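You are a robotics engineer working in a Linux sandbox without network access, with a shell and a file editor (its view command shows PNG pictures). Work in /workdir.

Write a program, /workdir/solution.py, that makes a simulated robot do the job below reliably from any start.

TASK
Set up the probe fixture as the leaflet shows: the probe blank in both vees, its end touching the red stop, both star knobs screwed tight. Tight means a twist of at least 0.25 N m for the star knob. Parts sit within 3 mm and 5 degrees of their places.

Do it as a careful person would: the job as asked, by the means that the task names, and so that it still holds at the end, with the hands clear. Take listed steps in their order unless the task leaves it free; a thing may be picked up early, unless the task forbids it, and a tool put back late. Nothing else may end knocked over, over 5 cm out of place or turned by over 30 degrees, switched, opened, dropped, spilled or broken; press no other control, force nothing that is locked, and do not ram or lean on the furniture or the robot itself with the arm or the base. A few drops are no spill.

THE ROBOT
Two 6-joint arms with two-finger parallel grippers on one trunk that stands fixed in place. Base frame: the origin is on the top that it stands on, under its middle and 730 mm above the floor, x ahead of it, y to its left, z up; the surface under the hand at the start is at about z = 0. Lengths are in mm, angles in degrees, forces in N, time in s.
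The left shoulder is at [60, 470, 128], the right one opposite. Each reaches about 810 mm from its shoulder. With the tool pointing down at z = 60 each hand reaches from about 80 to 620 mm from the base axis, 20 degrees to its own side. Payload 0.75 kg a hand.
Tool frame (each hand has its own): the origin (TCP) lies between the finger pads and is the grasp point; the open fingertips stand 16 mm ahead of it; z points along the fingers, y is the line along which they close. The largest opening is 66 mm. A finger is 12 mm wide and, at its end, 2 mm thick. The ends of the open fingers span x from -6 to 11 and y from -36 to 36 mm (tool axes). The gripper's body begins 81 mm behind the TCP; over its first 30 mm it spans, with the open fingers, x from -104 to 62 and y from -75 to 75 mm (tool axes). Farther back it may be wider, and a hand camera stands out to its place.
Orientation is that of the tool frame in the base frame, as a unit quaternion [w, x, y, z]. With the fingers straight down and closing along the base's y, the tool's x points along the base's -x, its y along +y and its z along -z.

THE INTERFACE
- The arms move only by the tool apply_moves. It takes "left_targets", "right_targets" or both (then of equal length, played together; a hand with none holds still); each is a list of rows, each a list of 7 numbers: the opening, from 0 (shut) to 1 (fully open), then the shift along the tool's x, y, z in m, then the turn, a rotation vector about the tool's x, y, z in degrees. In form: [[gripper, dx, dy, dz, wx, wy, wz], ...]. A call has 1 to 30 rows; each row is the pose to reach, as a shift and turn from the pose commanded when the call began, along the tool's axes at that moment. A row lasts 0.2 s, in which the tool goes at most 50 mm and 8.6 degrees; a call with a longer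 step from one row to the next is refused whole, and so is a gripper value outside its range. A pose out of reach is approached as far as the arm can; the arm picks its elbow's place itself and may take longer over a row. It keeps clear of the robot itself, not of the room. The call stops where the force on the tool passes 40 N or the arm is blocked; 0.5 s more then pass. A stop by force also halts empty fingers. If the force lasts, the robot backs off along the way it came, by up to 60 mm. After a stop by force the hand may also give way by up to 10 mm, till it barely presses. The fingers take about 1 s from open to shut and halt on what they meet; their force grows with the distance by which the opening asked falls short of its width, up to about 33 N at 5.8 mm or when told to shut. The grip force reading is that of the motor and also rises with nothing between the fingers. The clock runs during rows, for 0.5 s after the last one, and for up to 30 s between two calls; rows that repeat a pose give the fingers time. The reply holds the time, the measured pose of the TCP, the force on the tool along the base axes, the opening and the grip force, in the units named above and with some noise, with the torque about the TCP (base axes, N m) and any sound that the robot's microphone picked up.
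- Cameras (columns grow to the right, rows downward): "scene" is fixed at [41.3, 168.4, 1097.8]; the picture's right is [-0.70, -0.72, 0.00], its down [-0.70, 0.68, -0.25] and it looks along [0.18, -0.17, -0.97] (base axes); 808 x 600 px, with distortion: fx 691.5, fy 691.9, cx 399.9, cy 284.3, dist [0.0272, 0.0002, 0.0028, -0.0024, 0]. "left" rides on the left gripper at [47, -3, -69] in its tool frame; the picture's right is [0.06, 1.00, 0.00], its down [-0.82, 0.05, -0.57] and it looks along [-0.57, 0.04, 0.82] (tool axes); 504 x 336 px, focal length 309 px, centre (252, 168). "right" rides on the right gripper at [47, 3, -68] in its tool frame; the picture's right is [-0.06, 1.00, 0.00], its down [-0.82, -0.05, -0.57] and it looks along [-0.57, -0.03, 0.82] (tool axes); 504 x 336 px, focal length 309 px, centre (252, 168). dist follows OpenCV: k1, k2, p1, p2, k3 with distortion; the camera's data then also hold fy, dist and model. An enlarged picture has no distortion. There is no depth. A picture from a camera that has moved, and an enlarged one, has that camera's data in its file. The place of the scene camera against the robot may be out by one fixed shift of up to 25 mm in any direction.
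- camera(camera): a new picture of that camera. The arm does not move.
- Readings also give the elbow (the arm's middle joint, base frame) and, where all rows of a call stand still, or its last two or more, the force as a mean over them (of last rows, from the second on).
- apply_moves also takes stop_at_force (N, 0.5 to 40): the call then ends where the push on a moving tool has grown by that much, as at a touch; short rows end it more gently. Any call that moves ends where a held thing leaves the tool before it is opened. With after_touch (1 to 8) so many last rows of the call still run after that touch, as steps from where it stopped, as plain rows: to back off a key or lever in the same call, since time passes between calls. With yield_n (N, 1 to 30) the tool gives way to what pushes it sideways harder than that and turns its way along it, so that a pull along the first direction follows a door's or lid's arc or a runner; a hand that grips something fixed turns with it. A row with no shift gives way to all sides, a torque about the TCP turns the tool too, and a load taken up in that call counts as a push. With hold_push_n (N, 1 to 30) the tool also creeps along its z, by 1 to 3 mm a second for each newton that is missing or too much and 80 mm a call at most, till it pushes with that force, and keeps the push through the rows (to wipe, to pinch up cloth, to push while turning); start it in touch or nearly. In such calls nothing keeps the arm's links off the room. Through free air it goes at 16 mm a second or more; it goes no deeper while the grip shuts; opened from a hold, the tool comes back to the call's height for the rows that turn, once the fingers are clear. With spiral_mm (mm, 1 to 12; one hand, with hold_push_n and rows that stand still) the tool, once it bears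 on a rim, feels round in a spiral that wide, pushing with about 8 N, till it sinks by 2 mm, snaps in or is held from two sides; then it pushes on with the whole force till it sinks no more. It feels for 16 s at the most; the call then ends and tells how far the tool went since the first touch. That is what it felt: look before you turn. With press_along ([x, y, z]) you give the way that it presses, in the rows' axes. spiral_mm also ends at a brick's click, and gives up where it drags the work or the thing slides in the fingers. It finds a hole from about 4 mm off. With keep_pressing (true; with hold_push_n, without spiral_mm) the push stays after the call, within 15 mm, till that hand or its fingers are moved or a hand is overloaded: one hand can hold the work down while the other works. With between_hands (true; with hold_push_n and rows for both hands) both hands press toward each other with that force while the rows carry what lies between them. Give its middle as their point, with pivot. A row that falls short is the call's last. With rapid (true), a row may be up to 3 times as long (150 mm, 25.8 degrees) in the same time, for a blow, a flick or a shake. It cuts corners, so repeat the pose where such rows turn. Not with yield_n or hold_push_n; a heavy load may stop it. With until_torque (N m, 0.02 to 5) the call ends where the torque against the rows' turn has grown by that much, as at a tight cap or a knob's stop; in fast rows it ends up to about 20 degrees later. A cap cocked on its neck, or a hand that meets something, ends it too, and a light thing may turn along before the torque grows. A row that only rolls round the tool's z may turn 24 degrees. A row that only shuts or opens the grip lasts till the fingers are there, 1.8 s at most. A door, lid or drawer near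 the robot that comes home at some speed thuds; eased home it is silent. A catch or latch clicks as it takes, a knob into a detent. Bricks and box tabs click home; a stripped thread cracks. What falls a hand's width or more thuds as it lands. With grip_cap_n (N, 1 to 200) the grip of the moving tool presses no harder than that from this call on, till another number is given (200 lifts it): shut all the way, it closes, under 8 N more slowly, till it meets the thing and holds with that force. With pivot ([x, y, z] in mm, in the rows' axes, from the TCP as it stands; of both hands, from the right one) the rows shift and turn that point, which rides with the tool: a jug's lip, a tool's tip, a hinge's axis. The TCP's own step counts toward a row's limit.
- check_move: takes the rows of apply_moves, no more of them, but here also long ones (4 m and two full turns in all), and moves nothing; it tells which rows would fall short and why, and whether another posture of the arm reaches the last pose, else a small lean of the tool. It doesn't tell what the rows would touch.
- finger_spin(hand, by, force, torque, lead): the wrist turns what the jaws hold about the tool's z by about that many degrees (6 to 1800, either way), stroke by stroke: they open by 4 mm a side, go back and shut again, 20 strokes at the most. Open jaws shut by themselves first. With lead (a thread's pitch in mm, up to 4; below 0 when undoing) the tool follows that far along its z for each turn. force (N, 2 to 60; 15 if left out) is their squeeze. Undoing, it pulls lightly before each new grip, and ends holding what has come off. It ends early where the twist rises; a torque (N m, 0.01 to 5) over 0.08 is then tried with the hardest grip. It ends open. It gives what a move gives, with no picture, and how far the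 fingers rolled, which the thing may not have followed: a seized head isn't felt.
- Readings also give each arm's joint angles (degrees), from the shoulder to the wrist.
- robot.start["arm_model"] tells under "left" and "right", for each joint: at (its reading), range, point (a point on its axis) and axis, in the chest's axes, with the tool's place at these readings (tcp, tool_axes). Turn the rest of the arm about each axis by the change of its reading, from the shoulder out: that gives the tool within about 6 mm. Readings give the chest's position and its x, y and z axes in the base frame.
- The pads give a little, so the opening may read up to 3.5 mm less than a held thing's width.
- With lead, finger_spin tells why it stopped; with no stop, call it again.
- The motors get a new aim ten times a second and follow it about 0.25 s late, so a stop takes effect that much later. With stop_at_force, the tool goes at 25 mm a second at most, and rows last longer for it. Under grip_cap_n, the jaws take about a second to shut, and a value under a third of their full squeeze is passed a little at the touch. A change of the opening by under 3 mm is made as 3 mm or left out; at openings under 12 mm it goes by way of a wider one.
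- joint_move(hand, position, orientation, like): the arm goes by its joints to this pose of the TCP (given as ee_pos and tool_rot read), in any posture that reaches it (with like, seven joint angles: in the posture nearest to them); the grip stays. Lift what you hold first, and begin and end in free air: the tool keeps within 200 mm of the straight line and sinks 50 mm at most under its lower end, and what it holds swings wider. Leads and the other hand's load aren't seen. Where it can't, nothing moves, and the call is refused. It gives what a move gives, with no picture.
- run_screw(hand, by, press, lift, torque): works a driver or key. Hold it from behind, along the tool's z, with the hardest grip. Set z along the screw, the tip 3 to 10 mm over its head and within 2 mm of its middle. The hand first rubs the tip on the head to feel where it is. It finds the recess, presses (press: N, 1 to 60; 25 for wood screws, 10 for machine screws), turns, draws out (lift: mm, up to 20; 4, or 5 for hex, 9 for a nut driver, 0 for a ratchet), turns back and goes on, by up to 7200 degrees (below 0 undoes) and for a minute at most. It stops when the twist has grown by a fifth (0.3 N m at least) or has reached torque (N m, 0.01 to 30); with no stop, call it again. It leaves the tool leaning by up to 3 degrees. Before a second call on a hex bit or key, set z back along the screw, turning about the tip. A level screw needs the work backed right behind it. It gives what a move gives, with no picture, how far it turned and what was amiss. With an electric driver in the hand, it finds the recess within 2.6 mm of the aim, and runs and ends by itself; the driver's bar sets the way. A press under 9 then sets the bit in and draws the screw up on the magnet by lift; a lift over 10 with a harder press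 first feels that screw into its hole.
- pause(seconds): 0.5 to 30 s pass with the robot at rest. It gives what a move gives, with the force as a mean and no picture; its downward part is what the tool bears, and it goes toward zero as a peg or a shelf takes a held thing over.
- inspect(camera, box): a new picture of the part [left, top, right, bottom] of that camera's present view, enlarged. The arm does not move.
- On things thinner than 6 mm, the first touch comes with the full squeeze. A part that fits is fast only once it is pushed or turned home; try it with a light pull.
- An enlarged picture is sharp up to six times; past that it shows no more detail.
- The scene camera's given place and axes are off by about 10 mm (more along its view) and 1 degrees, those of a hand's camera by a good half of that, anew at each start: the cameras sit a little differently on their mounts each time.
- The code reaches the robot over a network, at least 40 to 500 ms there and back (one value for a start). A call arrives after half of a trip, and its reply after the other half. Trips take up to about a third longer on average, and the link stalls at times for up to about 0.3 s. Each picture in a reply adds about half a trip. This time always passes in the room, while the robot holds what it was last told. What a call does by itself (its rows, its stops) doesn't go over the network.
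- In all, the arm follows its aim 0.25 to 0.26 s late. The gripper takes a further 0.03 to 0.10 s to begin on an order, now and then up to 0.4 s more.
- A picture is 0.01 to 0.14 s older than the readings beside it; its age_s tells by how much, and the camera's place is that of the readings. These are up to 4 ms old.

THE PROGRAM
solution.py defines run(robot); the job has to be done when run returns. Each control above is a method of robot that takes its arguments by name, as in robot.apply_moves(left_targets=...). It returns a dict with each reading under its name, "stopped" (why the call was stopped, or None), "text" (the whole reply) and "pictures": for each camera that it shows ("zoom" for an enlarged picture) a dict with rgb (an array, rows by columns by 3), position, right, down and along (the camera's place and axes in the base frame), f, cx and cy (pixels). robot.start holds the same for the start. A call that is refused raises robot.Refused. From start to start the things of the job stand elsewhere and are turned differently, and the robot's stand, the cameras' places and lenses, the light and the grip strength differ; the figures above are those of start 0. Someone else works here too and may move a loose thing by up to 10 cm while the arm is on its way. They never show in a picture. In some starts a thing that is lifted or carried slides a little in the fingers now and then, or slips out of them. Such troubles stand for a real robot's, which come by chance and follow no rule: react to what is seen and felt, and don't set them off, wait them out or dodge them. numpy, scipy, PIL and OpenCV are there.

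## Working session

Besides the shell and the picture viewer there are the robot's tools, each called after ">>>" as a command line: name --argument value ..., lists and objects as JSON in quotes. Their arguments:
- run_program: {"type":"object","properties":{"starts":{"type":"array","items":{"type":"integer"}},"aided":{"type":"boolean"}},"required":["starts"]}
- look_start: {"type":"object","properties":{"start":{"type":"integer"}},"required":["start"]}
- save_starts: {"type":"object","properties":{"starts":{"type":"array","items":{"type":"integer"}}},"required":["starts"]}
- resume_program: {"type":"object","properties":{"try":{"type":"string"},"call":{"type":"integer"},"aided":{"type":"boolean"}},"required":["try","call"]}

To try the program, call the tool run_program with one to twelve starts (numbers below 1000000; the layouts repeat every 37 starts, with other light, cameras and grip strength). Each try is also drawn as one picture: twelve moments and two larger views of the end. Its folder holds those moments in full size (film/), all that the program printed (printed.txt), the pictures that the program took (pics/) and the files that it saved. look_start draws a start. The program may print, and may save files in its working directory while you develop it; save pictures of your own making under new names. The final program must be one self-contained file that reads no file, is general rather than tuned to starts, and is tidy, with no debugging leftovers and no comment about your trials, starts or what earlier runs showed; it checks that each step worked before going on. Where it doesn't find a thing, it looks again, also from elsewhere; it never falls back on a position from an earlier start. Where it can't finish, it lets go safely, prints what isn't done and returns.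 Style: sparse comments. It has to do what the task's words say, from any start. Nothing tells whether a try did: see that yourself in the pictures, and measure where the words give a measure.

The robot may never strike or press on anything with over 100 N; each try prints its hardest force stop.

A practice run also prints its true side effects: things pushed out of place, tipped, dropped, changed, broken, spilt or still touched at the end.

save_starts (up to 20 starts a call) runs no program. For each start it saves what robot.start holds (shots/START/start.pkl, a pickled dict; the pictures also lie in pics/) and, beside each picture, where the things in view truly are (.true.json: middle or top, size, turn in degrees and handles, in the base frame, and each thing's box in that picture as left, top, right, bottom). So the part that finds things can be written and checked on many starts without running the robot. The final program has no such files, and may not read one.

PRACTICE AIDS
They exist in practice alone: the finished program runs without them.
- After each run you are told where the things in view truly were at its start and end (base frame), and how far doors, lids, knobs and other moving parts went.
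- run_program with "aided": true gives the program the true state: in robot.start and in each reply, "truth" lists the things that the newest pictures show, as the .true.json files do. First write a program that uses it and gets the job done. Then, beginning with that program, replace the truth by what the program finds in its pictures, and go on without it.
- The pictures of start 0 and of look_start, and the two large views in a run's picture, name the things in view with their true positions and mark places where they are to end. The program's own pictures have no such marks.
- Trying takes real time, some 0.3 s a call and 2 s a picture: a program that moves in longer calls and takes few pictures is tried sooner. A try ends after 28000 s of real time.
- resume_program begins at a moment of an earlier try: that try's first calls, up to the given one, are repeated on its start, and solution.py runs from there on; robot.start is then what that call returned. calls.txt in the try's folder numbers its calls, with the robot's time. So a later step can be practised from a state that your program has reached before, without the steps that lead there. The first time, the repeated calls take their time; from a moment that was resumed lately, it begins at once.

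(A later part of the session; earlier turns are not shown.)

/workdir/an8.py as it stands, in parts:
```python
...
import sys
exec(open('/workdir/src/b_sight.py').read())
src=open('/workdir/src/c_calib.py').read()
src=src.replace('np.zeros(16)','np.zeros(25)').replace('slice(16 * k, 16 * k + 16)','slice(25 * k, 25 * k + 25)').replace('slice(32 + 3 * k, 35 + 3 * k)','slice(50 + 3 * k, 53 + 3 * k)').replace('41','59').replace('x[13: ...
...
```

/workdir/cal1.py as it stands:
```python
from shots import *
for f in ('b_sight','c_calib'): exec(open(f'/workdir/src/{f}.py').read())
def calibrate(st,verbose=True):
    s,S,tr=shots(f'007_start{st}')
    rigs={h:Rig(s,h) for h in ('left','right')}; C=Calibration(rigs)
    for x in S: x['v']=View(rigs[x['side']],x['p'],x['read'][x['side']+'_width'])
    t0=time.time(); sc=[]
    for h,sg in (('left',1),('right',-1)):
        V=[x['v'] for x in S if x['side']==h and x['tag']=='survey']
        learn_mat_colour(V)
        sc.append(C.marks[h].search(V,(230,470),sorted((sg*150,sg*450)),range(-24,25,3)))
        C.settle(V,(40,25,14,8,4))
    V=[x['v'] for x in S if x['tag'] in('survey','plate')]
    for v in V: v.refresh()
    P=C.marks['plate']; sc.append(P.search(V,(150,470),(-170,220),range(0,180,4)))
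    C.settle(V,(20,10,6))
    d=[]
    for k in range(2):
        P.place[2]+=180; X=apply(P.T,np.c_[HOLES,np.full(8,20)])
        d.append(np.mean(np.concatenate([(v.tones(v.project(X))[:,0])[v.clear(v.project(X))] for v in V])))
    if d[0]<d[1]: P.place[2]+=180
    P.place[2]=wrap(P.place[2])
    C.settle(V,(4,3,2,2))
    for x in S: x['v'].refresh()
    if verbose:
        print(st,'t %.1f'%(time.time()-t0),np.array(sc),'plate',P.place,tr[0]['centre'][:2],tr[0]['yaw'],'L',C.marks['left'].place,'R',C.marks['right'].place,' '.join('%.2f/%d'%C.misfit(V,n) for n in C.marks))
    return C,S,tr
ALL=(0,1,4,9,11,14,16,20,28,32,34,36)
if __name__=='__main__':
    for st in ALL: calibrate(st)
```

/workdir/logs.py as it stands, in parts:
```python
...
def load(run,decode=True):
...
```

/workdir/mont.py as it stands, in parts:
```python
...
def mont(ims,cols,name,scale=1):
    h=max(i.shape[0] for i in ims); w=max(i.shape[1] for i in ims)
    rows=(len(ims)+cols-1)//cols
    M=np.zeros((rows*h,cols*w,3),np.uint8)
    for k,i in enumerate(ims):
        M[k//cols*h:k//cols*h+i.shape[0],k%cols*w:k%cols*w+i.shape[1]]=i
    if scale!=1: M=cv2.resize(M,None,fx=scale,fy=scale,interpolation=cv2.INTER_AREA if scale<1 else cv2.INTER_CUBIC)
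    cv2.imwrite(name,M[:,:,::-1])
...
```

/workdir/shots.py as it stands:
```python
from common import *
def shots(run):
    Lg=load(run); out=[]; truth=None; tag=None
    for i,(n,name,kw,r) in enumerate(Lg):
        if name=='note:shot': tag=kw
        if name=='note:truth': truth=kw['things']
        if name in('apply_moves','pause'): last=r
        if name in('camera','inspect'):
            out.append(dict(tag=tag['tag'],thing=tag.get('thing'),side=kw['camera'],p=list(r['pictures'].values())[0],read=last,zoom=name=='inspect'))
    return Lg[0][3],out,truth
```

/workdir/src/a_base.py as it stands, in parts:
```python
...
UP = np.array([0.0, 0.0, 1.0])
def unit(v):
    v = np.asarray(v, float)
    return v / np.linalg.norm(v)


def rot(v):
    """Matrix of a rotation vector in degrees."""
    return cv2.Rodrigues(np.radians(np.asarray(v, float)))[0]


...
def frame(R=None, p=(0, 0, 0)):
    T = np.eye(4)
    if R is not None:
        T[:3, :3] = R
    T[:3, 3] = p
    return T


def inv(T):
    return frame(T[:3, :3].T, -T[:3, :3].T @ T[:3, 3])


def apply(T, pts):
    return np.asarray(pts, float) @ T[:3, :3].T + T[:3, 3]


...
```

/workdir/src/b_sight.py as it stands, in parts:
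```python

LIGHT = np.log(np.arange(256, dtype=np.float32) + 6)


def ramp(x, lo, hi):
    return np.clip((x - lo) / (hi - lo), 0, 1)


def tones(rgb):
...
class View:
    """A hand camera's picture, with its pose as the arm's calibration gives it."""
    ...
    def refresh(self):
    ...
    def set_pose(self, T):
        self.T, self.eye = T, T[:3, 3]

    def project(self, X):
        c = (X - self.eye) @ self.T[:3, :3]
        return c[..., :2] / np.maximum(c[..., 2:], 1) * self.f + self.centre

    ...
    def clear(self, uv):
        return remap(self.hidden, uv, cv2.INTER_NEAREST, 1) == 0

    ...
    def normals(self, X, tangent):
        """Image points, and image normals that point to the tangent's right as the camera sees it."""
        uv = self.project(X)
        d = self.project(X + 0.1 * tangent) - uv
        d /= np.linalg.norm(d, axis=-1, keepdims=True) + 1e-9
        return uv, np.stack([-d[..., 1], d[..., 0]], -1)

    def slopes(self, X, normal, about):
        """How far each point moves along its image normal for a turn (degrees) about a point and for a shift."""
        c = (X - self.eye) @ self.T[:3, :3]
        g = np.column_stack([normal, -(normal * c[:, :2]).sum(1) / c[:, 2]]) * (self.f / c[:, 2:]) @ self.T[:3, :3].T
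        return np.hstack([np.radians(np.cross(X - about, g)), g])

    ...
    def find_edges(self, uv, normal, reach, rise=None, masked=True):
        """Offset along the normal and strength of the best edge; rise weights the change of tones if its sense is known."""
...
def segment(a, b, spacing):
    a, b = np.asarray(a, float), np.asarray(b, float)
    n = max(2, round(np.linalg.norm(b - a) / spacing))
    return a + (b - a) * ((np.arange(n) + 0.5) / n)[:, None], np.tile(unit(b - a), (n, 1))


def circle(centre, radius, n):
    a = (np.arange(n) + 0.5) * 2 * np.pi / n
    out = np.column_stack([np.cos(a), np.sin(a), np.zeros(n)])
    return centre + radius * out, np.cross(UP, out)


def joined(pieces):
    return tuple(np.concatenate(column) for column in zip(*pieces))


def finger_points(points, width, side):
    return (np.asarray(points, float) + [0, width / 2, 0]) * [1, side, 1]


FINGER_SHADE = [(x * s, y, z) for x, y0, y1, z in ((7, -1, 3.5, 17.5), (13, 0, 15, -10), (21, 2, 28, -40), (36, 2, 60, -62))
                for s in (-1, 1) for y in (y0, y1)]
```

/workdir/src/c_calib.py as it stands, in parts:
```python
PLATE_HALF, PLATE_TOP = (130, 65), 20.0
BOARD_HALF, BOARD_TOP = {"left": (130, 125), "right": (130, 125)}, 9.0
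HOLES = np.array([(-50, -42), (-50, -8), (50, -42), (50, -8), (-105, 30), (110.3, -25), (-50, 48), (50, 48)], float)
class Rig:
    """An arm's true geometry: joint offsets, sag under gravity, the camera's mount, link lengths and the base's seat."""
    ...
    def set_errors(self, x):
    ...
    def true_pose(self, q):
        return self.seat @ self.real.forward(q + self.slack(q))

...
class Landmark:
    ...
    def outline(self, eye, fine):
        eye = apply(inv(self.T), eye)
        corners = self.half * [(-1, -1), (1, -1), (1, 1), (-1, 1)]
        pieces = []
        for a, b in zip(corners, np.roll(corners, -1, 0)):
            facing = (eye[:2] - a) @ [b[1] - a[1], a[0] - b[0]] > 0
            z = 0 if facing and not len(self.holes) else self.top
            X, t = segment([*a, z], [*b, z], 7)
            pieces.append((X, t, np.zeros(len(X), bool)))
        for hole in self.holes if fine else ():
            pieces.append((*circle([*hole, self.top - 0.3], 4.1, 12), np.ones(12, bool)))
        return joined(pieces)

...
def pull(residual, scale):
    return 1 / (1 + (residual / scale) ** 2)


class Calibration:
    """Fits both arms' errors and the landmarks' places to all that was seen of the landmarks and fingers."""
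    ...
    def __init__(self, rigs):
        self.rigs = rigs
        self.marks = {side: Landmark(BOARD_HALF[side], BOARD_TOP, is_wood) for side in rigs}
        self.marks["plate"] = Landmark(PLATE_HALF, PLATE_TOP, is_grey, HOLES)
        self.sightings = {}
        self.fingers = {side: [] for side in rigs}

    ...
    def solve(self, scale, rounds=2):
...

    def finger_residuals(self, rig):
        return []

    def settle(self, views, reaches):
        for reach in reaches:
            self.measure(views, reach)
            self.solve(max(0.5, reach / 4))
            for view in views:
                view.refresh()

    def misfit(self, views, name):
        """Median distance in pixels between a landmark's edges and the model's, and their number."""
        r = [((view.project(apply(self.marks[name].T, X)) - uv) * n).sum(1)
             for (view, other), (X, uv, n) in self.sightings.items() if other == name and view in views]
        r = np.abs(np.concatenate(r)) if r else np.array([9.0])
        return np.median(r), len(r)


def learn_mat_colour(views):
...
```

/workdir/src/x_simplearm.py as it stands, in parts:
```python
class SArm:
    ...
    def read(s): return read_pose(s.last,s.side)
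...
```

```bash
cd /workdir; cat > src/d_shapes.py <<'E'


def densify(points, spacing):
    """Rows of points with more put in between, so that no step is longer than the spacing."""
    out = [points[:1]]
    for a, b in zip(points, points[1:]):
        n = int(np.ceil(np.linalg.norm(b - a, axis=-1).max() / spacing))
        out.append(np.linspace(a, b, n + 1)[1:])
    return np.concatenate(out)


class Shape:
    """A solid lofted through closed loops of points; marks are circles (centre, radius) drawn on its top."""

    def __init__(self, loops, depth, marks=()):
        self.depth = depth
        P = densify(loops, 3.0)
        Q = np.roll(P, -1, 1)
        area = np.cross(Q[:-1] - P[1:], Q[1:] - P[:-1]) / 2
        normal = area / (np.linalg.norm(area, axis=-1, keepdims=True) + 1e-9)
        self.skin = ((P[:-1] + P[1:] + Q[:-1] + Q[1:]) / 4).reshape(-1, 3)
        self.area = area.reshape(-1, 3)
        self.corners = np.unique(loops.reshape(-1, 3).round(3), axis=0)
        self.centre = (self.corners.min(0) + self.corners.max(0)) / 2
        self.radius = np.linalg.norm(self.corners - self.centre, axis=1).max()
        groups = [(P[1:-1], Q[1:-1], normal[:-1], normal[1:]), (P[1:], P[:-1], np.roll(normal, 1, 1), normal)]
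        a, b, n1, n2 = (np.concatenate([g[k].reshape(-1, 3) for g in groups]) for k in range(4))
        bend = (n1 * n2).sum(1)
        real = (bend < 0.9999) & (np.linalg.norm(b - a, axis=1) > 0.05)
        pieces = [((a + b)[real] / 2, (b - a)[real], n1[real], n2[real], bend[real] < 0.87)]
        for centre, radius in marks:
            X, t = circle(centre, radius, 20)
            pieces.append((X, t * radius * np.pi / 10, np.tile(UP, (20, 1)), np.tile(UP, (20, 1)), np.ones(20, bool)))
        self.mid, self.span, self.n1, self.n2, self.sharp = joined(pieces)

    def unhidden(self, X, eye):
        way = (eye - X) / np.linalg.norm(eye - X, axis=1, keepdims=True)
        steps = np.array([1, 2, 3.5, 5.5, 8, 11, 15, 20, 26, 33])[:, None, None]
        return self.depth(X + steps * way).max(0) < 0.1

    def edges(self, eye):
        """Visible edges: midpoints, spans, and whether they are outline, with the outside to the span's right."""
        sight = eye - self.mid
        front1, front2 = (self.n1 * sight).sum(1) > 0, (self.n2 * sight).sum(1) > 0
        pick = np.flatnonzero((front1 != front2) | (self.sharp & front1))
        pick = pick[self.unhidden(self.mid[pick], eye)]
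        return self.mid[pick], self.span[pick] * np.where(front2[pick], -1, 1)[:, None], (front1 != front2)[pick]

    def faces(self, eye, count):
        """Points spread evenly over what the eye sees, and the area that they cover."""
        seen = np.maximum(self.area @ unit(eye - self.centre), 0).cumsum()
        X = self.skin[np.searchsorted(seen, (np.arange(count) + 0.5) / count * seen[-1])]
        keep = self.unhidden(X, eye)
        return X[keep], seen[-1] * keep.mean()


def turned(profile, rings=(), lobes=0):
    """Solid of revolution from rows of radius, height and depth of the lobes' hollows."""
    rows = np.array([(*row, 0)[:3] for row in [(0, profile[0][1]), *profile, (0, profile[-1][1])]], float)
    a = np.linspace(0, 2 * np.pi, 8 * lobes or 28, endpoint=False)
    r = rows[:, :1] - rows[:, 2:] * (1 - np.cos(lobes * a)) / 2
    heights = rows[:, 1] + np.arange(len(rows)) * 1e-4

    def depth(X):
        x, y, z = np.moveaxis(X, -1, 0)
        wall = np.interp(z, heights, rows[:, 0])
        if lobes:
            wall = wall - np.interp(z, heights, rows[:, 2]) * (1 - np.cos(lobes * np.arctan2(y, x))) / 2
        return np.minimum(wall - np.hypot(x, y), np.minimum(z - heights[0], heights[-1] - z))

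    loops = np.stack([r * np.cos(a), r * np.sin(a), rows[:, 1:2] + 0 * a], -1)
    return Shape(loops, depth, [(UP * z, radius) for radius, z in rings])


def block(width, profile, holes=()):
    """A bar along y whose top follows rows of y and height."""
    ys, tops = np.array(profile, float).T
    counts = np.ceil(np.array([tops.max(), width] * 2) / 3).astype(int)
    square = np.array([(-1, -1), (-1, 1), (1, 1), (1, -1), (-1, -1)], float)
    u, v = np.concatenate([np.linspace(a, b, n, endpoint=False) for a, b, n in zip(square, square[1:], counts)]).T
    stations = [(ys[0], tops[0], 0), *((y, top, 1) for y, top in profile), (ys[-1], tops[-1], 0)]
    loops = np.array([np.column_stack([u * size * width / 2, y + 0 * u, (1 + v * size) * top / 2]) for y, top, size in stations])

    def depth(X):
        x, y, z = np.moveaxis(X, -1, 0)
        return np.minimum.reduce([width / 2 - np.abs(x), y - ys[0], ys[-1] - y, z, np.interp(y, ys, tops) - z])

    return Shape(loops, depth, [(np.array([0, y, np.interp(y, ys, tops)]), radius) for y, radius in holes])


def nudged(T, d, about):
    R = rot(d[:3])
    return frame(R, about - R @ about + d[3:]) @ T


def match_edges(shape, T, view, reach):
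    """For each visible edge: how it moves with the pose, how far off (mm) the picture has it, its strength and its length."""
    X, span, _ = shape.edges(apply(inv(T), view.eye))
    X, span, centre = apply(T, X), span @ T[:3, :3].T, apply(T, shape.centre)
    uv, normal = view.normals(X, span)
    keep = view.clear(uv)
    if keep.sum() < 4:
        return np.zeros((0, 6)), *np.zeros((3, 0))
    X, span, uv, normal, scale = X[keep], span[keep], uv[keep], normal[keep], view.scale(centre)
    offset, strength = view.find_edges(uv, normal, max(1.5, reach * scale))
    length = np.linalg.norm(np.cross(span, unit(centre - view.eye)), axis=1)
    return view.slopes(X, normal, centre) / scale, offset / scale, strength, length


def fit_pose(shape, T, views, reaches, prior):
    """Pulls a pose onto the pictures' edges; prior is the information matrix that holds it where it was."""
    moved = np.zeros(6)
    for reach in reaches:
        H, g = prior.copy(), -prior @ moved
        centre = apply(T, shape.centre)
        for view in views:
            J, r, strength, length = match_edges(shape, T, view, reach)
            noise = max(reach / 3, 0.4 / view.scale(centre), 0.12)
            w = length * ramp(strength, 0.04, 0.25) * pull(r, noise) * 0.2 / noise ** 2
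            H += J.T @ (J * w[:, None])
            g += J.T @ (w * r)
        d = np.linalg.solve(H, g)
        T, moved = nudged(T, d, centre), moved + d
    return T
E
python3 - <<'E'
import re
s=open('/workdir/src/c_calib.py').read()
s=s.replace('''    def finger_residuals(self, rig):
        return []
''','''    def finger_residuals(self, rig):
        for view, X, uv, n in self.fingers[rig.side]:
            view.set_pose(rig.mount)
            yield ((view.project(X) - uv) * n).sum(1) * LENS / view.f, -view.slopes(X, n, view.eye) * LENS / view.f
            view.set_pose(rig.true_pose(view.q) @ rig.mount)

    def measure_fingers(self, views, reach):
        seen = self.fingers[views[0].rig.side] = []
        for view in views:
            view.set_pose(view.rig.mount)
            X, t = finger_outline(view.width)
            uv, n = view.normals(X, t)
            offset, strength = view.find_edges(uv, n, reach * view.f / LENS, np.tile([1.0, 0, 0], (len(X), 1)), masked=False)
            good = (strength > 0.25) & (uv > 3).all(1) & (uv < np.array(view.rgb.shape[1::-1]) - 4).all(1)
            if good.sum() > 10:
                seen.append((view, X[good], (uv + n * offset[:, None])[good], n[good]))
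            view.refresh()
''')
s=s.replace('''    def settle(self, views, reaches):
        for reach in reaches:
''','''    def settle(self, views, reaches, fingers=()):
        for reach in reaches:
            if fingers:
                self.measure_fingers(fingers, reach)
''')
open('/workdir/src/c_calib.py','w').write(s)
s=open('/workdir/src/b_sight.py').read()
s=s[:s.index('FINGER_SHADE = ')]+'''def finger_outline(width):
    pieces = []
    for side in (-1, 1):
        for a, b, spacing in FINGER_EDGES:
            X, t = segment(*finger_points([a, b], width, side), spacing)
            pieces.append((X, t * side))
    return joined(pieces)
'''
s=s.replace('''LIGHT = np.log(np.arange(256, dtype=np.float32) + 6)
''','''LIGHT = np.log(np.arange(256, dtype=np.float32) + 6)
LENS = 309.0
FINGER_EDGES = [((16.4, 19.5, -24), (8.5, 1.7, 15.5), 3), ((8.4, 1.2, 16), (8.4, 0.3, 16), 0.5),
                ((7.7, 0, 16), (-0.9, 0, 16), 1.5), ((-1.6, 0, 15.5), (-17.8, 4.5, -29), 3)]
FINGER_SHADE = [(x, y, z) for x0, x1, y0, y1, z in ((-2, 9, -0.4, 2, 16.5), (-11.5, 14.3, 2.1, 14, -10), (-22, 20.5, 5, 28, -40), (-36, 36, 6, 60, -62))
                for x in (x0, x1) for y in (y0, y1)]
''')
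open('/workdir/src/b_sight.py','w').write(s)
s=open('/workdir/cal1.py').read()
s=s.replace("('b_sight','c_calib')","('b_sight','c_calib','d_shapes')")
s=s.replace("    for x in S: x['v'].refresh()\n","""    for h in rigs:
        F=[x['v'] for x in S if x['side']==h and x['tag']=='finger' and x['v'].width>5]
        for reach in (25,14,8,4,2,2): C.measure_fingers(F,reach); C.solve(max(.5,reach/4),1)
    C.settle(V,(2,))
    for x in S: x['v'].refresh()
""")
s=s.replace("if __name__=='__main__':\n    for st in ALL: calibrate(st)","""def cached(st):
    import os
    f=f'tmp/cal{st}.pkl'
    if not os.path.exists(f):
        C,S,tr=calibrate(st); pickle.dump(({h:(r.errors,r.mat) for h,r in C.rigs.items()},{n:m.place for n,m in C.marks.items()}),open(f,'wb'))
    e,m=pickle.load(open(f,'rb')); s,S,tr=shots(f'007_start{st}')
    rigs={h:Rig(s,h) for h in e}; C=Calibration(rigs)
    for h in e: rigs[h].set_errors(e[h][0]); rigs[h].mat=e[h][1]
    for n in m: C.marks[n].place=m[n]
    for x in S: x['v']=View(rigs[x['side']],x['p'],x['read'][x['side']+'_width'])
    return C,S,tr
if __name__=='__main__':
    for st in ALL: cached(st)""")
open('/workdir/cal1.py','w').write(s)
E
export OMP_NUM_THREADS=1; time python3 cal1.py
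python3 - <<'E'
from cal1 import *
C,S,tr=cached(1); ims=[]
for x in [x for x in S if x['tag']=='finger'][:8]:
    v=x['v']; im=v.rgb.copy(); cs,_=cv2.findContours(v.hidden,cv2.RETR_LIST,cv2.CHAIN_APPROX_NONE); cv2.drawContours(im,cs,-1,(255,0,0),1); ims.append(im)
mont(ims,4,'tmp/m.png',.75)
print(S[0]['read'])
E
```

```text
0 t 7.0 [1.35 1.46 1.8 ] plate [248.2   58.09  36.49] [250.0, 57.0] 36.0 L [317.99 363.16   0.18] R [ 313.49 -253.88    0.05] 0.21/852 0.29/799 0.37/2471
1 t 7.0 [1.51 1.25 1.68] plate [ 401.8    82.43 -107.28] [400.0, 77.0] -108.0 L [364.15 369.82   0.54] R [ 369.79 -249.84    0.51] 0.24/772 0.29/772 0.38/2654
4 t 7.0 [1.09 0.98 1.75] plate [234.57  57.21 134.85] [234.0, 55.0] 135.0 L [308.2  363.21  -1.4 ] R [ 305.   -264.29    6.84] 0.19/847 0.32/804 0.33/2783
9 t 6.9 [1.01 1.29 1.66] plate [264.69 123.37 166.3 ] [265.0, 120.0] 165.0 L [297.92 380.15   2.45] R [ 316.84 -253.79    2.26] 0.29/830 0.35/718 0.43/2655
11 t 7.2 [1.29 1.12 1.62] plate [291.66 -21.62 -43.31] [284.0, -26.0] -45.0 L [315.95 270.08   1.37] R [ 320.54 -368.45   -2.7 ] 0.27/889 0.28/612 0.35/2626
14 t 7.1 [1.35 1.13 1.68] plate [360.38  -9.41  72.29] [359.0, -12.0] 72.0 L [333.92 329.67   2.  ] R [ 319.6  -302.64    0.62] 0.22/822 0.32/819 0.37/2676
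16 t 5.9 [1.37 1.24 1.78] plate [395.15 -25.7   95.23] [400.0, -22.0] 96.0 L [380.76 265.41  -4.62] R [ 358.26 -358.74   -0.35] 0.20/879 0.31/647 0.33/2426
20 t 6.2 [1.51 0.97 1.51] plate [303.18  19.51  38.13] [301.0, 17.0] 38.0 L [366.3  317.41   0.15] R [ 367.06 -302.37   -0.05] 0.34/864 0.35/655 0.36/2839
28 t 5.2 [0.92 1.32 1.78] plate [231.44 -20.83 -71.32] [227.0, -20.0] -71.0 L [319.94 263.82  -0.15] R [ 317.49 -355.72   -0.25] 0.32/836 0.25/629 0.39/2607
32 t 6.0 [1.35 0.99 1.58] plate [252.03 -27.5  123.54] [249.0, -27.0] 124.0 L [319.6  263.99  -0.32] R [ 317.91 -362.92    0.49] 0.29/838 0.29/806 0.37/2510
34 t 4.9 [1.53 1.37 1.72] plate [330.35  -5.44 176.81] [329.0, -4.0] 177.0 L [369.6  362.57  -0.48] R [ 358.51 -255.51   -1.58] 0.27/651 0.26/835 0.33/2715
36 t 5.6 [1.2  1.04 1.68] plate [350.36  82.67  -4.6 ] [356.0, 85.0] -4.0 L [360.1  312.51  -0.15] R [ 357.58 -306.66   -0.25] 0.28/923 0.45/746 0.38/2305
{'stopped': None, 'text': 'time_s: 9.4\nleft_ee_pos: [258.6, 302.6, 208.3]\nleft_tool_rot: [-0.062, -0.704, 0.705, -0.065]\nleft_ft_force: [0.5, 0.1, 0.8]\nleft_mean force: [-0.05, 0.34, 1.07]\nleft_ft_torque: [0.06, 0.04, -0.04]\nleft_width: 66.1\nleft_gripper_force: 0.0\nleft_joint angles: [33.7, -22.9, 0.0, 117.2, 8.6, 79.7, 122.5]\nleft_elbow: [9.0, 503.9, 427.9]\nright_ee_pos: [281.3, -500.1, 227.8]\nright_tool_rot: [-0.006, -0.001, 1.0, 0.005]\nright_ft_force: [2.4, 0.1, 0.9]\nright_mean force: [2.59, -0.01, 1.16]\nright_ft_torque: [0.03, 0.05, 0.0]\nright_width: 66.1\nright_gripper_force: 0.0\nright_joint angles: [-8.1, -25.2, 0.0, 114.7, 0.5, 91.4, -8.2]\nright_elbow: [-13.0, -460.0, 425.1]\nchest position: [0.1, -0.1, 128.0]\nchest axes: [[1.0, 0.0, 0.0], [0.0, 1.0, 0.0], [0.0, 0.0, 1.0]]', 'time_s': 9.4, 'left_ee_pos': [258.6, 302.6, 208.3], 'left_tool_rot':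 [-0.062, -0.704, 0.705, -0.065], 'left_ft_force': [0.5, 0.1, 0.8], 'left_mean force': [-0.05, 0.34, 1.07], 'left_ft_torque': [0.06, 0.04, -0.04], 'left_width': 66.1, 'left_gripper_force': 0.0, 'left_joint angles': [33.7, -22.9, 0.0, 117.2, 8.6, 79.7, 122.5], 'left_elbow': [9.0, 503.9, 427.9], 'right_ee_pos': [281.3, -500.1, 227.8], 'right_tool_rot': [-0.006, -0.001, 1.0, 0.005], 'right_ft_force': [2.4, 0.1, 0.9], 'right_mean force': [2.59, -0.01, 1.16], 'right_ft_torque': [0.03, 0.05, 0.0], 'right_width': 66.1, 'right_gripper_force': 0.0, 'right_joint angles': [-8.1, -25.2, 0.0, 114.7, 0.5, 91.4, -8.2], 'right_elbow': [-13.0, -460.0, 425.1], 'chest position': [0.1, -0.1, 128.0], 'chest axes': [[1.0, 0.0, 0.0], [0.0, 1.0, 0.0], [0.0, 0.0, 1.0]], 'truth': [{'name': 'tooling plate', 'centre': [400.0, 77.0, 37.0], 'size': [260.0, 130.0, 74.0], 'yaw': -108.0, 'tilt': 0, 'foot_top_z': [0.0, 74.0]}, {'name': 'dowel pin', 'centre': [264.0, 432.0, 24.0], 'size': [8.0, 8.0, 30.0], 'yaw': 167.0, 'tilt': 0, 'foot_top_z': [9.0, 39.0]}, {'name': 'dowel pin', 'centre': [240.0, 454.0, 24.0], 'size': [8.0, 8.0, 30.0], 'yaw': 68.0, 'tilt': 0, 'foot_top_z': [9.0, 39.0]}, {'name': 'dowel pin', 'centre': [334.0, 273.0, 24.0], 'size': [8.0, 8.0, 30.0], 'yaw': 28.0, 'tilt': 0, 'foot_top_z': [9.0, 39.0]}, {'name': 'dowelled vee block', 'centre': [505.0, 417.0, 18.0], 'size': [28.0, 52.0, 22.0], 'yaw': 112.0, 'tilt': 14, 'foot_top_z': [0.0, 36.0]}, {'name': 'heel post', 'centre': [429.0, -338.0, 31.0], 'size': [16.0, 16.0, 43.0], 'yaw': -162.0, 'tilt': 0, 'foot_top_z': [9.0, 52.0]}, {'name': 'strap clamp', 'centre': [336.0, -165.0, 15.0], 'size': [22.0, 90.0, 11.0], 'yaw': -90.0, 'tilt': 0, 'foot_top_z': [9.0, 20.0]}, {'name': 'thick washer', 'centre': [287.0, -315.0, 19.0], 'size': [22.0, 22.0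, 4.0], 'yaw': -90.0, 'tilt': 0, 'foot_top_z': [17.0, 21.0]}, {'name': 'dowelled vee block', 'centre': [506.0, 300.0, 18.0], 'size': [28.0, 52.0, 22.0], 'yaw': 67.0, 'tilt': 14, 'foot_top_z': [0.0, 35.0]}, {'name': 'heel post', 'centre': [501.0, -388.0, 22.0], 'size': [16.0, 16.0, 43.0], 'yaw': -128.0, 'tilt': 0, 'foot_top_z': [0.0, 43.0]}, {'name': 'strap clamp', 'centre': [255.0, -179.0, 15.0], 'size': [22.0, 90.0, 11.0], 'yaw': -165.0, 'tilt': 0, 'foot_top_z': [9.0, 20.0]}, {'name': 'thick washer', 'centre': [287.0, -355.0, 19.0], 'size': [22.0, 22.0, 4.0], 'yaw': -90.0, 'tilt': 0, 'foot_top_z': [17.0, 21.0]}, {'name': 'end stop', 'centre': [480.0, -249.0, 31.0], 'size': [20.0, 20.0, 44.0], 'yaw': 16.0, 'tilt': 0, 'foot_top_z': [9.0, 53.0]}, {'name': 'height setter', 'centre': [384.0, -245.0, 26.0], 'size': [24.0, 24.0, 34.0], 'yaw': -107.0, 'tilt': 0, 'foot_top_z': [9.0, 44.0]}, {'name': 'probe blank', 'centre': [445.0, 365.0, 31.0], 'size': [199.0, 4.0, 4.0], 'yaw': -90.0, 'tilt': 0, 'foot_top_z': [29.0, 33.0]}, {'name': 'star knob', 'centre': [332.0, -431.0, 13.0], 'size': [40.0, 39.0, 25.0], 'yaw': 180.0, 'tilt': 180, 'foot_top_z': [0.0, 25.0]}], 'pictures': {}}
real	1m41.992s
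user	1m38.294s
sys	0m2.947s
```

View /workdir/tmp/m.png

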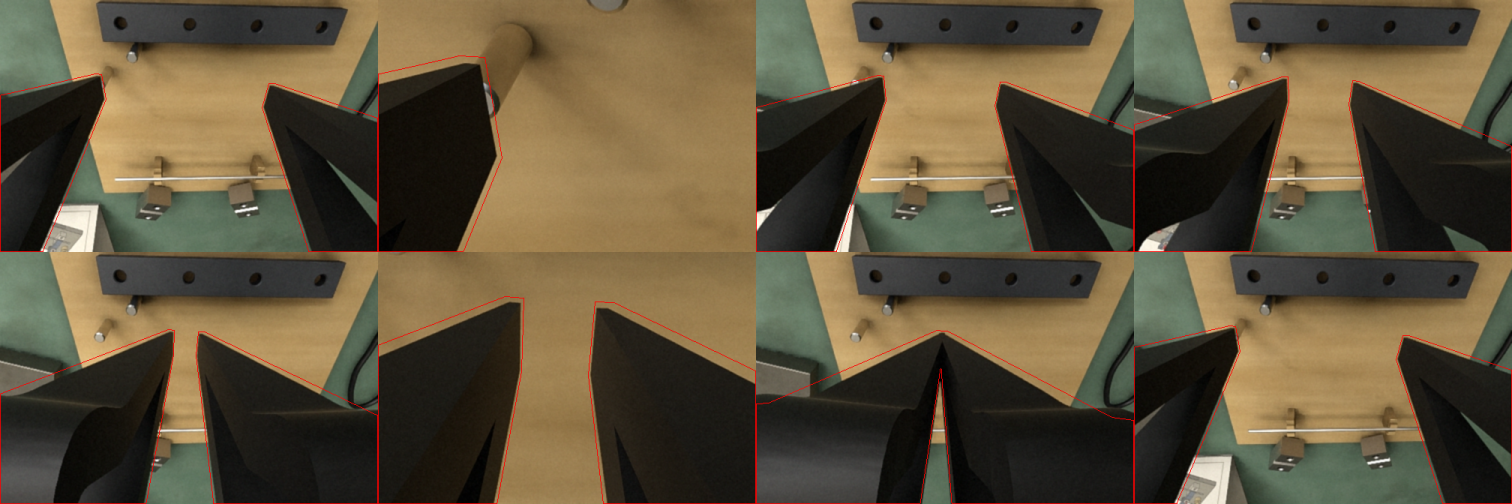

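```bash
cd /workdir; cat > dims.py <<'E'
from cal1 import *
import sys
def mk(kind,p):
    if kind=='pin': r,c,h=p; return turned([(r-c,0),(r,c),(r,h-c),(r-c,h)])
    if kind=='post': a,b,rn,c,R,h=p; return turned([(4-c,0),(4,c),(4,a),(R,a),(R,b),(rn,b),(rn,h-c),(rn-c,h)])
    if kind=='stop': a,c,c2,R,h=p; return turned([(4-c,0),(4,c),(4,a),(R,a),(R,h-c2),(R-c2,h)])
    if kind=='setter': a,b,rc,n,R,h=p; return turned([(3.2,0),(4,.8),(4,a),(R,a),(R,b),(4,b),(4,n),(rc,n),(rc,h)])
    if kind=='washer': R,ri=p; return turned([(R,0),(R,4)],[(ri,4)])
    if kind=='vee': g,d,y,r,w,l=p; return block(w,[(-l,22),(-g,22),(0,22-d),(g,22),(l,22)],[(-y,r),(y,r)])
    if kind=='strap': n,t,y1,r1,y2,r2,w,l=p; return block(w,[(-l,t),(n,11),(l,11)],[(y1,r1),(y2,r2)])
    if kind=='knob': rh,a,b,c,R,d,rt,ro,ri=p; return turned([(rh,0),(rh,a),(rt,a,d*.5),(R,b,d),(R,c,d),(rt,25,d*.5)],[(ro,25),(ri,25)],7)
P0={'pin':[4,.8,30],'post':[12,35,3,.8,8,43],'stop':[12,.8,1,10,44],'setter':[12,26,7,27.5,12,34.5],'washer':[11,4.5],'vee':[4,4,17,5,28,26],'strap':[-23,6,4,4.8,36,3.6,22,45],'knob':[9,11,14,22,20,2.5,15,6.3,4.3]}
NAME={'dowel pin':'pin','heel post':'post','end stop':'stop','height setter':'setter','thick washer':'washer','dowelled vee block':'vee','strap clamp':'strap','star knob':'knob','probe blank':'probe'}
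def gauge(C,tr):
    return C.marks['plate'].T@inv(frame(rot([0,0,tr[0]['yaw']]),[*tr[0]['centre'][:2],0]))
def escore(shape,T,views,tol=.5):
    s=0
    for v in views:
        J,r,e,l=match_edges(shape,T,v,1.0); s+=(l*(ramp(e,.04,.25)*np.exp(-(r/tol)**2)-.25)).sum()
    return s
def draw(v,shape,T,im=None,col=(0,255,255)):
    im=v.rgb.copy() if im is None else im
    X,_,o=shape.edges(apply(inv(T),v.eye))
    for u in v.project(apply(T,X)): cv2.circle(im,tuple(np.round(np.clip(u,-9e3,9e3)*16).astype(int).tolist()),12,col,-1,16,4)
    return im
def crop(v,im,p,half=30,size=300):
    u=v.project(p); h=half*v.scale(p); k=size/2/h
    return cv2.warpAffine(im,np.array([[k,0,size/2-k*u[0]],[0,k,size/2-k*u[1]]]),(size,size),flags=cv2.INTER_CUBIC)
if __name__=='__main__':
  inst={k:[] for k in P0}
  for st in ALL:
    C,S,tr=cached(st); G=gauge(C,tr)
    for t in tr:
        k=NAME.get(t['name'])
        if k not in P0 or (st==11 and t['centre'][1]>0) or t['tilt'] not in (0,90,180): continue
        V=[x['v'] for x in S if x['tag']=='close' and x['zoom'] and x['thing']==t]
        if len(V)<2 or (t['tilt']==0 and sum(i[3]==0 for i in inst[k])>=14): continue
        sh=mk(k,P0[k]); best=(-1e9,None)
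        Rs=[rot([0,0,t['yaw']+a])@rot([t['tilt'],0,0]) for a in ((0,17,34) if k=='knob' and t['tilt']!=90 else (0,180) if k=='strap' else (0,) if t['tilt']!=90 else range(0,360,20))]
        for R in Rs:
          for dx in ((0,0,0),(2,0,0),(-2,0,0),(0,2,0),(0,-2,0))[:1 if len(Rs)>5 else 5]:
            T=frame(R,apply(G,t['centre'])+dx-R@sh.centre); T[2,3]+=-.3*(t['tilt']==0)*0
            T=fit_pose(sh,T,V,(4,3,2,1.2,.8),np.diag(np.array([.3,.3,10,3,3,1.])**-2)); s=escore(sh,T,V)
            if s>best[0]: best=(s,T)
        inst[k].append([V,best[1],st,t['tilt'],best[0]])
  pickle.dump(inst,open('tmp/inst.pkl','wb'))
  print({k:len(v) for k,v in inst.items()})
E
cat > dims2.py <<'E'
from dims import *
inst=pickle.load(open('tmp/inst.pkl','rb')); ims=[]
for k in sys.argv[1:] or P0:
    p=np.array(P0[k],float); I=inst[k]
    for reach in (1.5,1.2,.8,.6,.5):
        sh=mk(k,p); alt=[mk(k,p+e*.05) for e in np.eye(len(p))]
        H=np.eye(len(p))*.3; g=-.3*(p-P0[k])
        for it in I:
            V,T=it[:2]; pr=np.diag(np.array([.1,.1,10,3,3,.5])**-2); T=it[1]=fit_pose(sh,T,V,(reach,),pr)
            A=np.zeros((6+len(p),)*2); A[:6,:6]=pr; c=np.zeros(6+len(p))
            for v in V:
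                eye=apply(inv(T),v.eye); X,span,_=sh.edges(eye); W=apply(T,X); uv,n=v.normals(W,span@T[:3,:3].T); kp=v.clear(uv)
                J,r,e,l=match_edges(sh,T,v,reach)
                if not len(r): continue
                X,uv,n=X[kp],uv[kp],n[kp]; D=[]
                for a in alt:
                    Y,sp,_=a.edges(eye); d=np.linalg.norm(X[:,None]-Y[None],axis=2); j=d.argmin(1)
                    D.append(((v.project(apply(T,Y[j]))-uv)*n).sum(1)/v.scale(apply(T,sh.centre))/.05*(d.min(1)<.12))
                J=np.c_[J,np.array(D).T]; w=l*ramp(e,.04,.25)*pull(r,reach/3)*.2/(reach/3)**2
                A+=J.T@(J*w[:,None]); c+=J.T@(w*r)
            K=A[6:,:6]@np.linalg.inv(A[:6,:6]); H+=A[6:,6:]-K@A[:6,6:]; g+=c[6:]-K@c[:6]
        p=p+np.linalg.solve(H,g)
    print(k,p.round(2),'+-',np.sqrt(np.diag(np.linalg.inv(H))).round(2),'z',np.array([it[1][2,3] for it in I if it[3]==0]).round(1))
    sh=mk(k,p)
    for it in sorted(I,key=lambda a:-a[3])[:2]+I[-3:]:
        v=it[0][0]; ims.append(crop(v,draw(v,sh,it[1]),apply(it[1],sh.centre),sh.radius*1.1,200 if len(sys.argv)==1 else 300))
mont(ims,10 if len(sys.argv)==1 else 5,'tmp/m.png')
E
export OMP_NUM_THREADS=1; time python3 dims.py; time python3 dims2.py
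```

```text
{'pin': 16, 'post': 18, 'stop': 11, 'setter': 11, 'washer': 14, 'vee': 14, 'strap': 14, 'knob': 10}
pin [ 3.92  0.69 29.54] +- [0.02 0.03 0.09] z [ 8.1  7.6  6.4  5.8  7.7  5.9  5.7  7.   6.6  7.2  6.6  6.2 -2.3  8. ]
post [12.17 35.02  2.91  0.81  7.85 43.3 ] +- [0.07 0.06 0.01 0.03 0.01 0.08] z [ 8.6  8.   8.4 -1.2  8.6  8.9  7.9  8.9  8.   7.   7.4  8.4  8.8 -0.2]
stop [11.94  0.87  1.02  9.87 43.69] +- [0.06 0.05 0.02 0.01 0.07] z [ 9.2  8.4 -1.1  9.2  8.6  8.4  7.1]
setter [11.72 26.62  6.84 27.08 11.99 34.21] +- [0.1  0.09 0.02 0.11 0.01 0.1 ] z [ 9.1  9.5  9.3  8.7 -0.1 -0.   8.   9.4 -1.4]
washer [10.73  4.64] +- [0.01 0.02] z [16.8 16.2 16.2 15.8 16.7 16.5 15.6 16.1 16.8 15.7 16.6 15.2 15.6 15.6]
vee [ 3.44  3.55 17.04  5.08 28.32 26.21] +- [0.01 0.08 0.02 0.01 0.02 0.01] z [7.2 8.  6.3 6.9 7.1 6.4 6.5 6.9 7.8 9.  9.9 9.2 9.1 5.9]
strap [-23.38   4.17   3.6    4.55  35.47   3.74  21.63  44.69] +- [0.27 0.07 0.03 0.02 0.04 0.03 0.01 0.02] z [8.2 8.7 8.8 7.4 9.2 8.9 7.6 7.9 8.9 8.2 8.8 8.3 7.8 1.3]
knob [ 8.8  10.81 15.44 22.24 19.83  2.18 14.86  6.59  4.74] +- [0.04 0.07 0.08 0.05 0.02 0.03 0.03 0.02 0.02] z [ 8.8  8.4 -0.5  9.   8.8  9.3  8.4  9.2]
real	0m40.882s
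user	0m39.930s
sys	0m1.743s

real	0m23.367s
user	0m22.281s
sys	0m0.865s
```

View /workdir/tmp/m.png

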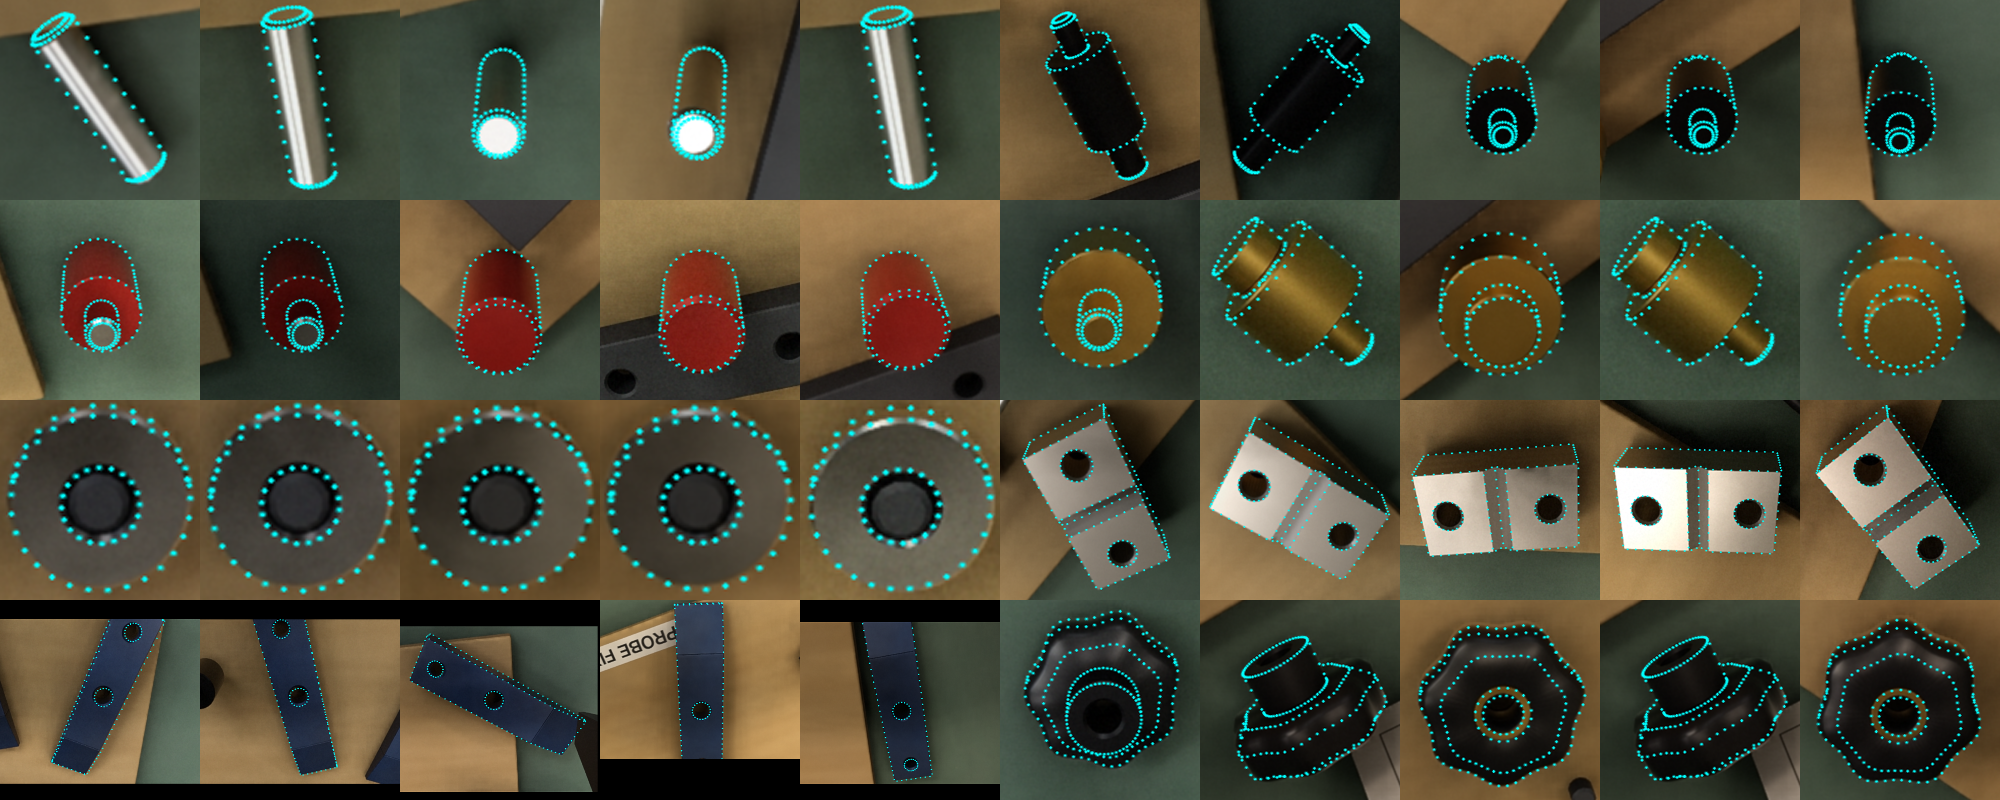

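```bash
cd /workdir; grep -h -A12 '"clamp board"' shots/*/pics/*.true.json | tr -d ' \n' | head -c 400; echo; cat > an10.py <<'E'
from dims import *
for st in (0,1,9,20,34,36):
    C,S,tr=cached(st); V=[x['v'] for x in S if x['tag'] in('survey','plate') or (x['tag']=='close' and not x['zoom'])]
    for h in C.rigs: C.measure_fingers([x['v'] for x in S if x['side']==h and x['tag']=='finger' and x['v'].width>5],2)
    C.settle(V,(3,2))
    out=[]
    for name,m in C.marks.items():
        A=[];b=[]
        for (v,nm),(X,uv,n) in C.sightings.items():
            if nm!=name: continue
            W=apply(m.T,X); r=((v.project(W)-uv)*n).sum(1); g=v.slopes(W,n,v.eye)[:,3:]@m.T[:3,:3]
            ex=np.abs(np.abs(X[:,0])-m.half[0])<.01; ey=np.abs(np.abs(X[:,1])-m.half[1])<.01; top=X[:,2]>1
            A.append(np.c_[g[:,0]*np.sign(X[:,0])*ex,g[:,1]*np.sign(X[:,1])*ey,g[:,2]*top,g[:,2]*~top,(ex|ey)*1.,g[:,:2]]); b.append(-r)
        A=np.concatenate(A);b=np.concatenate(b);x=np.zeros(7)
        for _ in range(5):
            w=pull(A@x-b,.5); x=np.linalg.solve(A.T@(A*w[:,None])+np.eye(7)*.01,A.T@(w*b))
        out.append(f'{name} {x[:5].round(2)} {np.median(abs(b)):.2f}>{np.median(abs(A@x-b)):.2f}')
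    print(st,*out); print('    ',[r.errors[16:].round(1) for r in C.rigs.values()])
E
python3 an10.py
```

```text
{"time_s":0.0,"things":[{"name":"toolingplate","centre":[280.0,90.0,37.0],"size":[260.0,130.0,74.0],"yaw":39.0,"tilt":0,"foot_top_z":[0.0,74.0],"box":[258,0,479,136]},{"name":"dowelpin","centre":[241.0,251.0,24.0],"size":[8.0,8.0,30.0],"yaw":-32.0,"tilt":0,"foot_top_z":[9.0,39.0]},{"name":"dowelledveeblock","centre":[349.0,438.0,20.0],"size":[28.0,52.0,22.0],"yaw":116.0,"tilt":0,"foot_top_z":[9.0,
0 left [-0.3  -0.23 -0.59  1.36  0.64] 0.24>0.21 right [-0.33 -0.21 -0.64  1.34  0.71] 0.25>0.23 plate [ 0.15  0.03 -0.04  0.   -0.03] 0.39>0.38
     [array([-0.8, -1.2,  0.1,  0.2, -0. , -0.9,  0.3]), array([-0.2, -0. ,  0. ,  0.5,  0. ,  0.9, -0.2])]
1 left [-0.44 -0.5  -1.17  1.43  1.09] 0.33>0.30 right [-0.21 -0.17 -0.83  1.77  0.71] 0.26>0.19 plate [ 0.02 -0.14  0.09  0.    0.08] 0.38>0.38
     [array([-0.9, -1.8,  0.4,  0.8, -0. , -0.5,  0.5]), array([-0.6, -0.2,  0.2,  0.4,  0. ,  0.5,  0.4])]
9 left [ 0.19  0.01 -0.78  1.48  0.38] 0.32>0.25 right [-0.25 -0.13 -0.76  1.94  0.73] 0.30>0.21 plate [-0.29  0.04 -0.1   0.    0.18] 0.43>0.40
     [array([-0.7, -1.5, -0.2,  0.3,  0. ,  1.2, -0.9]), array([-0.5,  0. ,  0.1,  0.1, -0. , -1.2,  0.4])]
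20 left [-0.08  0.03 -0.65  1.32  0.42] 0.32>0.28 right [-0.26 -0.29 -0.97  1.85  0.88] 0.34>0.28 plate [-0.27 -0.29  0.1   0.    0.23] 0.39>0.39
     [array([-0.5,  0.3, -0.2, -0.3, -0. ,  1.7, -0.3]), array([-1.5, -0.9,  0.1,  0.3,  0. , -1.7,  0.5])]
34 left [-0.01 -0.04 -0.64  1.22  0.38] 0.26>0.21 right [-0.14 -0.19 -0.79  1.04  0.64] 0.26>0.20 plate [-0.14 -0.03  0.15  0.    0.03] 0.35>0.35
     [array([-1.1, -0.7,  0.1,  0.1, -0. , -1.7,  0.3]), array([ 0.1,  0. , -0. , -0.2,  0. ,  1.7,  0.7])]
36 left [-0.02  0.08 -0.68  1.38  0.33] 0.28>0.23 right [-0.2  -0.31 -1.01  2.24  0.98] 0.40>0.28 plate [ 0.06  0.37  0.27  0.   -0.31] 0.39>0.38
     [array([-0.7,  0.3, -0.1, -0.4, -0. ,  1.7,  0.4]), array([-1.2, -1.6,  0. ,  0.4,  0. , -1.7,  0.9])]
```

```bash
cd /workdir; python3 - <<'E'
s=open('/workdir/src/c_calib.py').read()
s=s.replace('''            z = 0 if facing and not len(self.holes) else self.top
''','''            z = self.top if len(self.holes) else 1.4 if facing else self.top - 0.7
''').replace('BOARD_HALF, BOARD_TOP = {"left": (130, 125), "right": (130, 125)}, 9.0','BOARD_HALF, BOARD_TOP = (130.3, 125.3), 9.0').replace('BOARD_HALF[side]','BOARD_HALF')
open('/workdir/src/c_calib.py','w').write(s)
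E
cat > an11.py <<'E'
from dims import *
P0.update(pin=[3.95,.75,30],post=[12,35,2.95,.8,7.9,43],stop=[12,.8,1,9.9,44],setter=[12,26.8,6.9,27.3,12,34.5],washer=[10.8,4.6],vee=[3.4,3.5,17,5,28.2,26.1],strap=[-23,4.2,3.6,4.6,35.6,3.7,21.7,44.8])
for st in (0,1,9,20,34,36):
  for mode in (0,1):
    C,S,tr=cached(st); V=[x['v'] for x in S if x['tag'] in('survey','plate') or (mode and x['tag']=='close' and not x['zoom'])]
    for h in C.rigs: C.measure_fingers([x['v'] for x in S if x['side']==h and x['tag']=='finger' and x['v'].width>5],2)
    C.settle(V,(3,2,2))
    for x in S: x['v'].refresh()
    G=gauge(C,tr); out=[]
    for t in sorted(tr,key=lambda t:t['name']):
        k=NAME.get(t['name'])
        if k not in ('pin','vee','stop','setter','washer','post') or t['tilt']: continue
        W=[x['v'] for x in S if x['tag']=='close' and x['zoom'] and x['thing']==t]
        if len(W)<2: continue
        sh=mk(k,P0[k]); R=rot([0,0,t['yaw']]); T=frame(R,apply(G,t['centre'])-R@sh.centre)
        T=fit_pose(sh,T,W,(4,3,2,1.2,.8,.6,.6),np.diag(np.array([.1,.1,10,3,3,5.])**-2))
        out.append('%s %.1f'%(k,T[2,3]-t['foot_top_z'][0]))
    print(st,mode,*out,[r.errors[16:18].round(1) for r in C.rigs.values()])
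E
python3 an11.py
```

```text
0 0 pin -1.5 pin -2.0 vee -1.7 vee -0.9 post 0.2 post -0.7 setter -0.1 washer -0.3 washer -0.8 [array([-1. , -0.7]), array([-0.4,  0.2])]
0 1 pin -1.1 pin -1.8 vee -1.2 vee -0.5 post 0.5 post -0.6 setter 0.1 washer -0.1 washer -0.5 [array([-0.9, -1.1]), array([-0.2, -0.3])]
1 0 pin -3.5 pin -4.2 pin -4.3 stop 0.5 post -0.0 post -0.5 setter 0.5 washer -0.6 washer -0.5 [array([-0.8, -0.8]), array([-0.9, -0.3])]
1 1 pin -2.5 pin -3.6 pin -3.6 stop 0.4 post 0.0 post -0.5 setter 0.5 washer -0.4 washer -0.4 [array([-0.9, -1.8]), array([-0.5, -0.4])]
9 0 pin -2.4 pin -2.8 pin -2.5 vee -0.7 vee -1.9 stop -0.6 post -0.8 setter -0.2 washer -1.1 washer -0.4 [array([-0.4, -0.4]), array([-0.9,  0.2])]
9 1 pin -1.8 pin -2.2 pin -2.1 vee -0.3 vee -1.5 stop -0.1 post -0.4 setter 0.2 washer -0.7 washer 0.1 [array([-0.7, -1.5]), array([-0.5, -0.3])]
20 0 pin 1.1 pin 0.4 vee 0.3 vee 1.2 post -2.0 post -1.4 setter -1.2 washer -2.0 washer -1.4 [array([-0.6,  0. ]), array([-1.6, -0.6])]
20 1 pin 0.9 pin 0.1 vee 0.3 vee 1.1 post -1.4 post -0.8 setter -0.4 washer -1.5 washer -0.8 [array([-0.5,  0.2]), array([-1.2, -1. ])]
34 0 pin -1.1 pin -0.6 pin -1.2 pin -0.5 vee -0.4 stop -0.5 post -0.8 post -0.6 washer -1.1 washer -0.9 [array([-1.1,  0.3]), array([-0.3, -0.4])]
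34 1 pin -0.6 pin -0.0 pin -0.7 pin -0.2 vee 0.2 stop -0.5 post -1.0 post -0.3 washer -0.8 washer -0.6 [array([-1. , -0.4]), array([ 0. , -0.4])]
36 0 pin 0.5 pin 0.2 pin -0.1 pin -0.6 vee 0.6 stop -1.9 post -1.1 post -1.8 setter 1.3 washer -2.0 washer -1.8 [array([-0.9,  0.3]), array([-1.1, -0.9])]
36 1 pin 0.6 pin 0.2 pin -0.1 pin -0.6 vee 0.8 stop -1.5 post 0.8 post -1.3 setter 2.1 washer -1.2 washer -1.0 [array([-0.6,  0.1]), array([-1.2, -1.8])]
```

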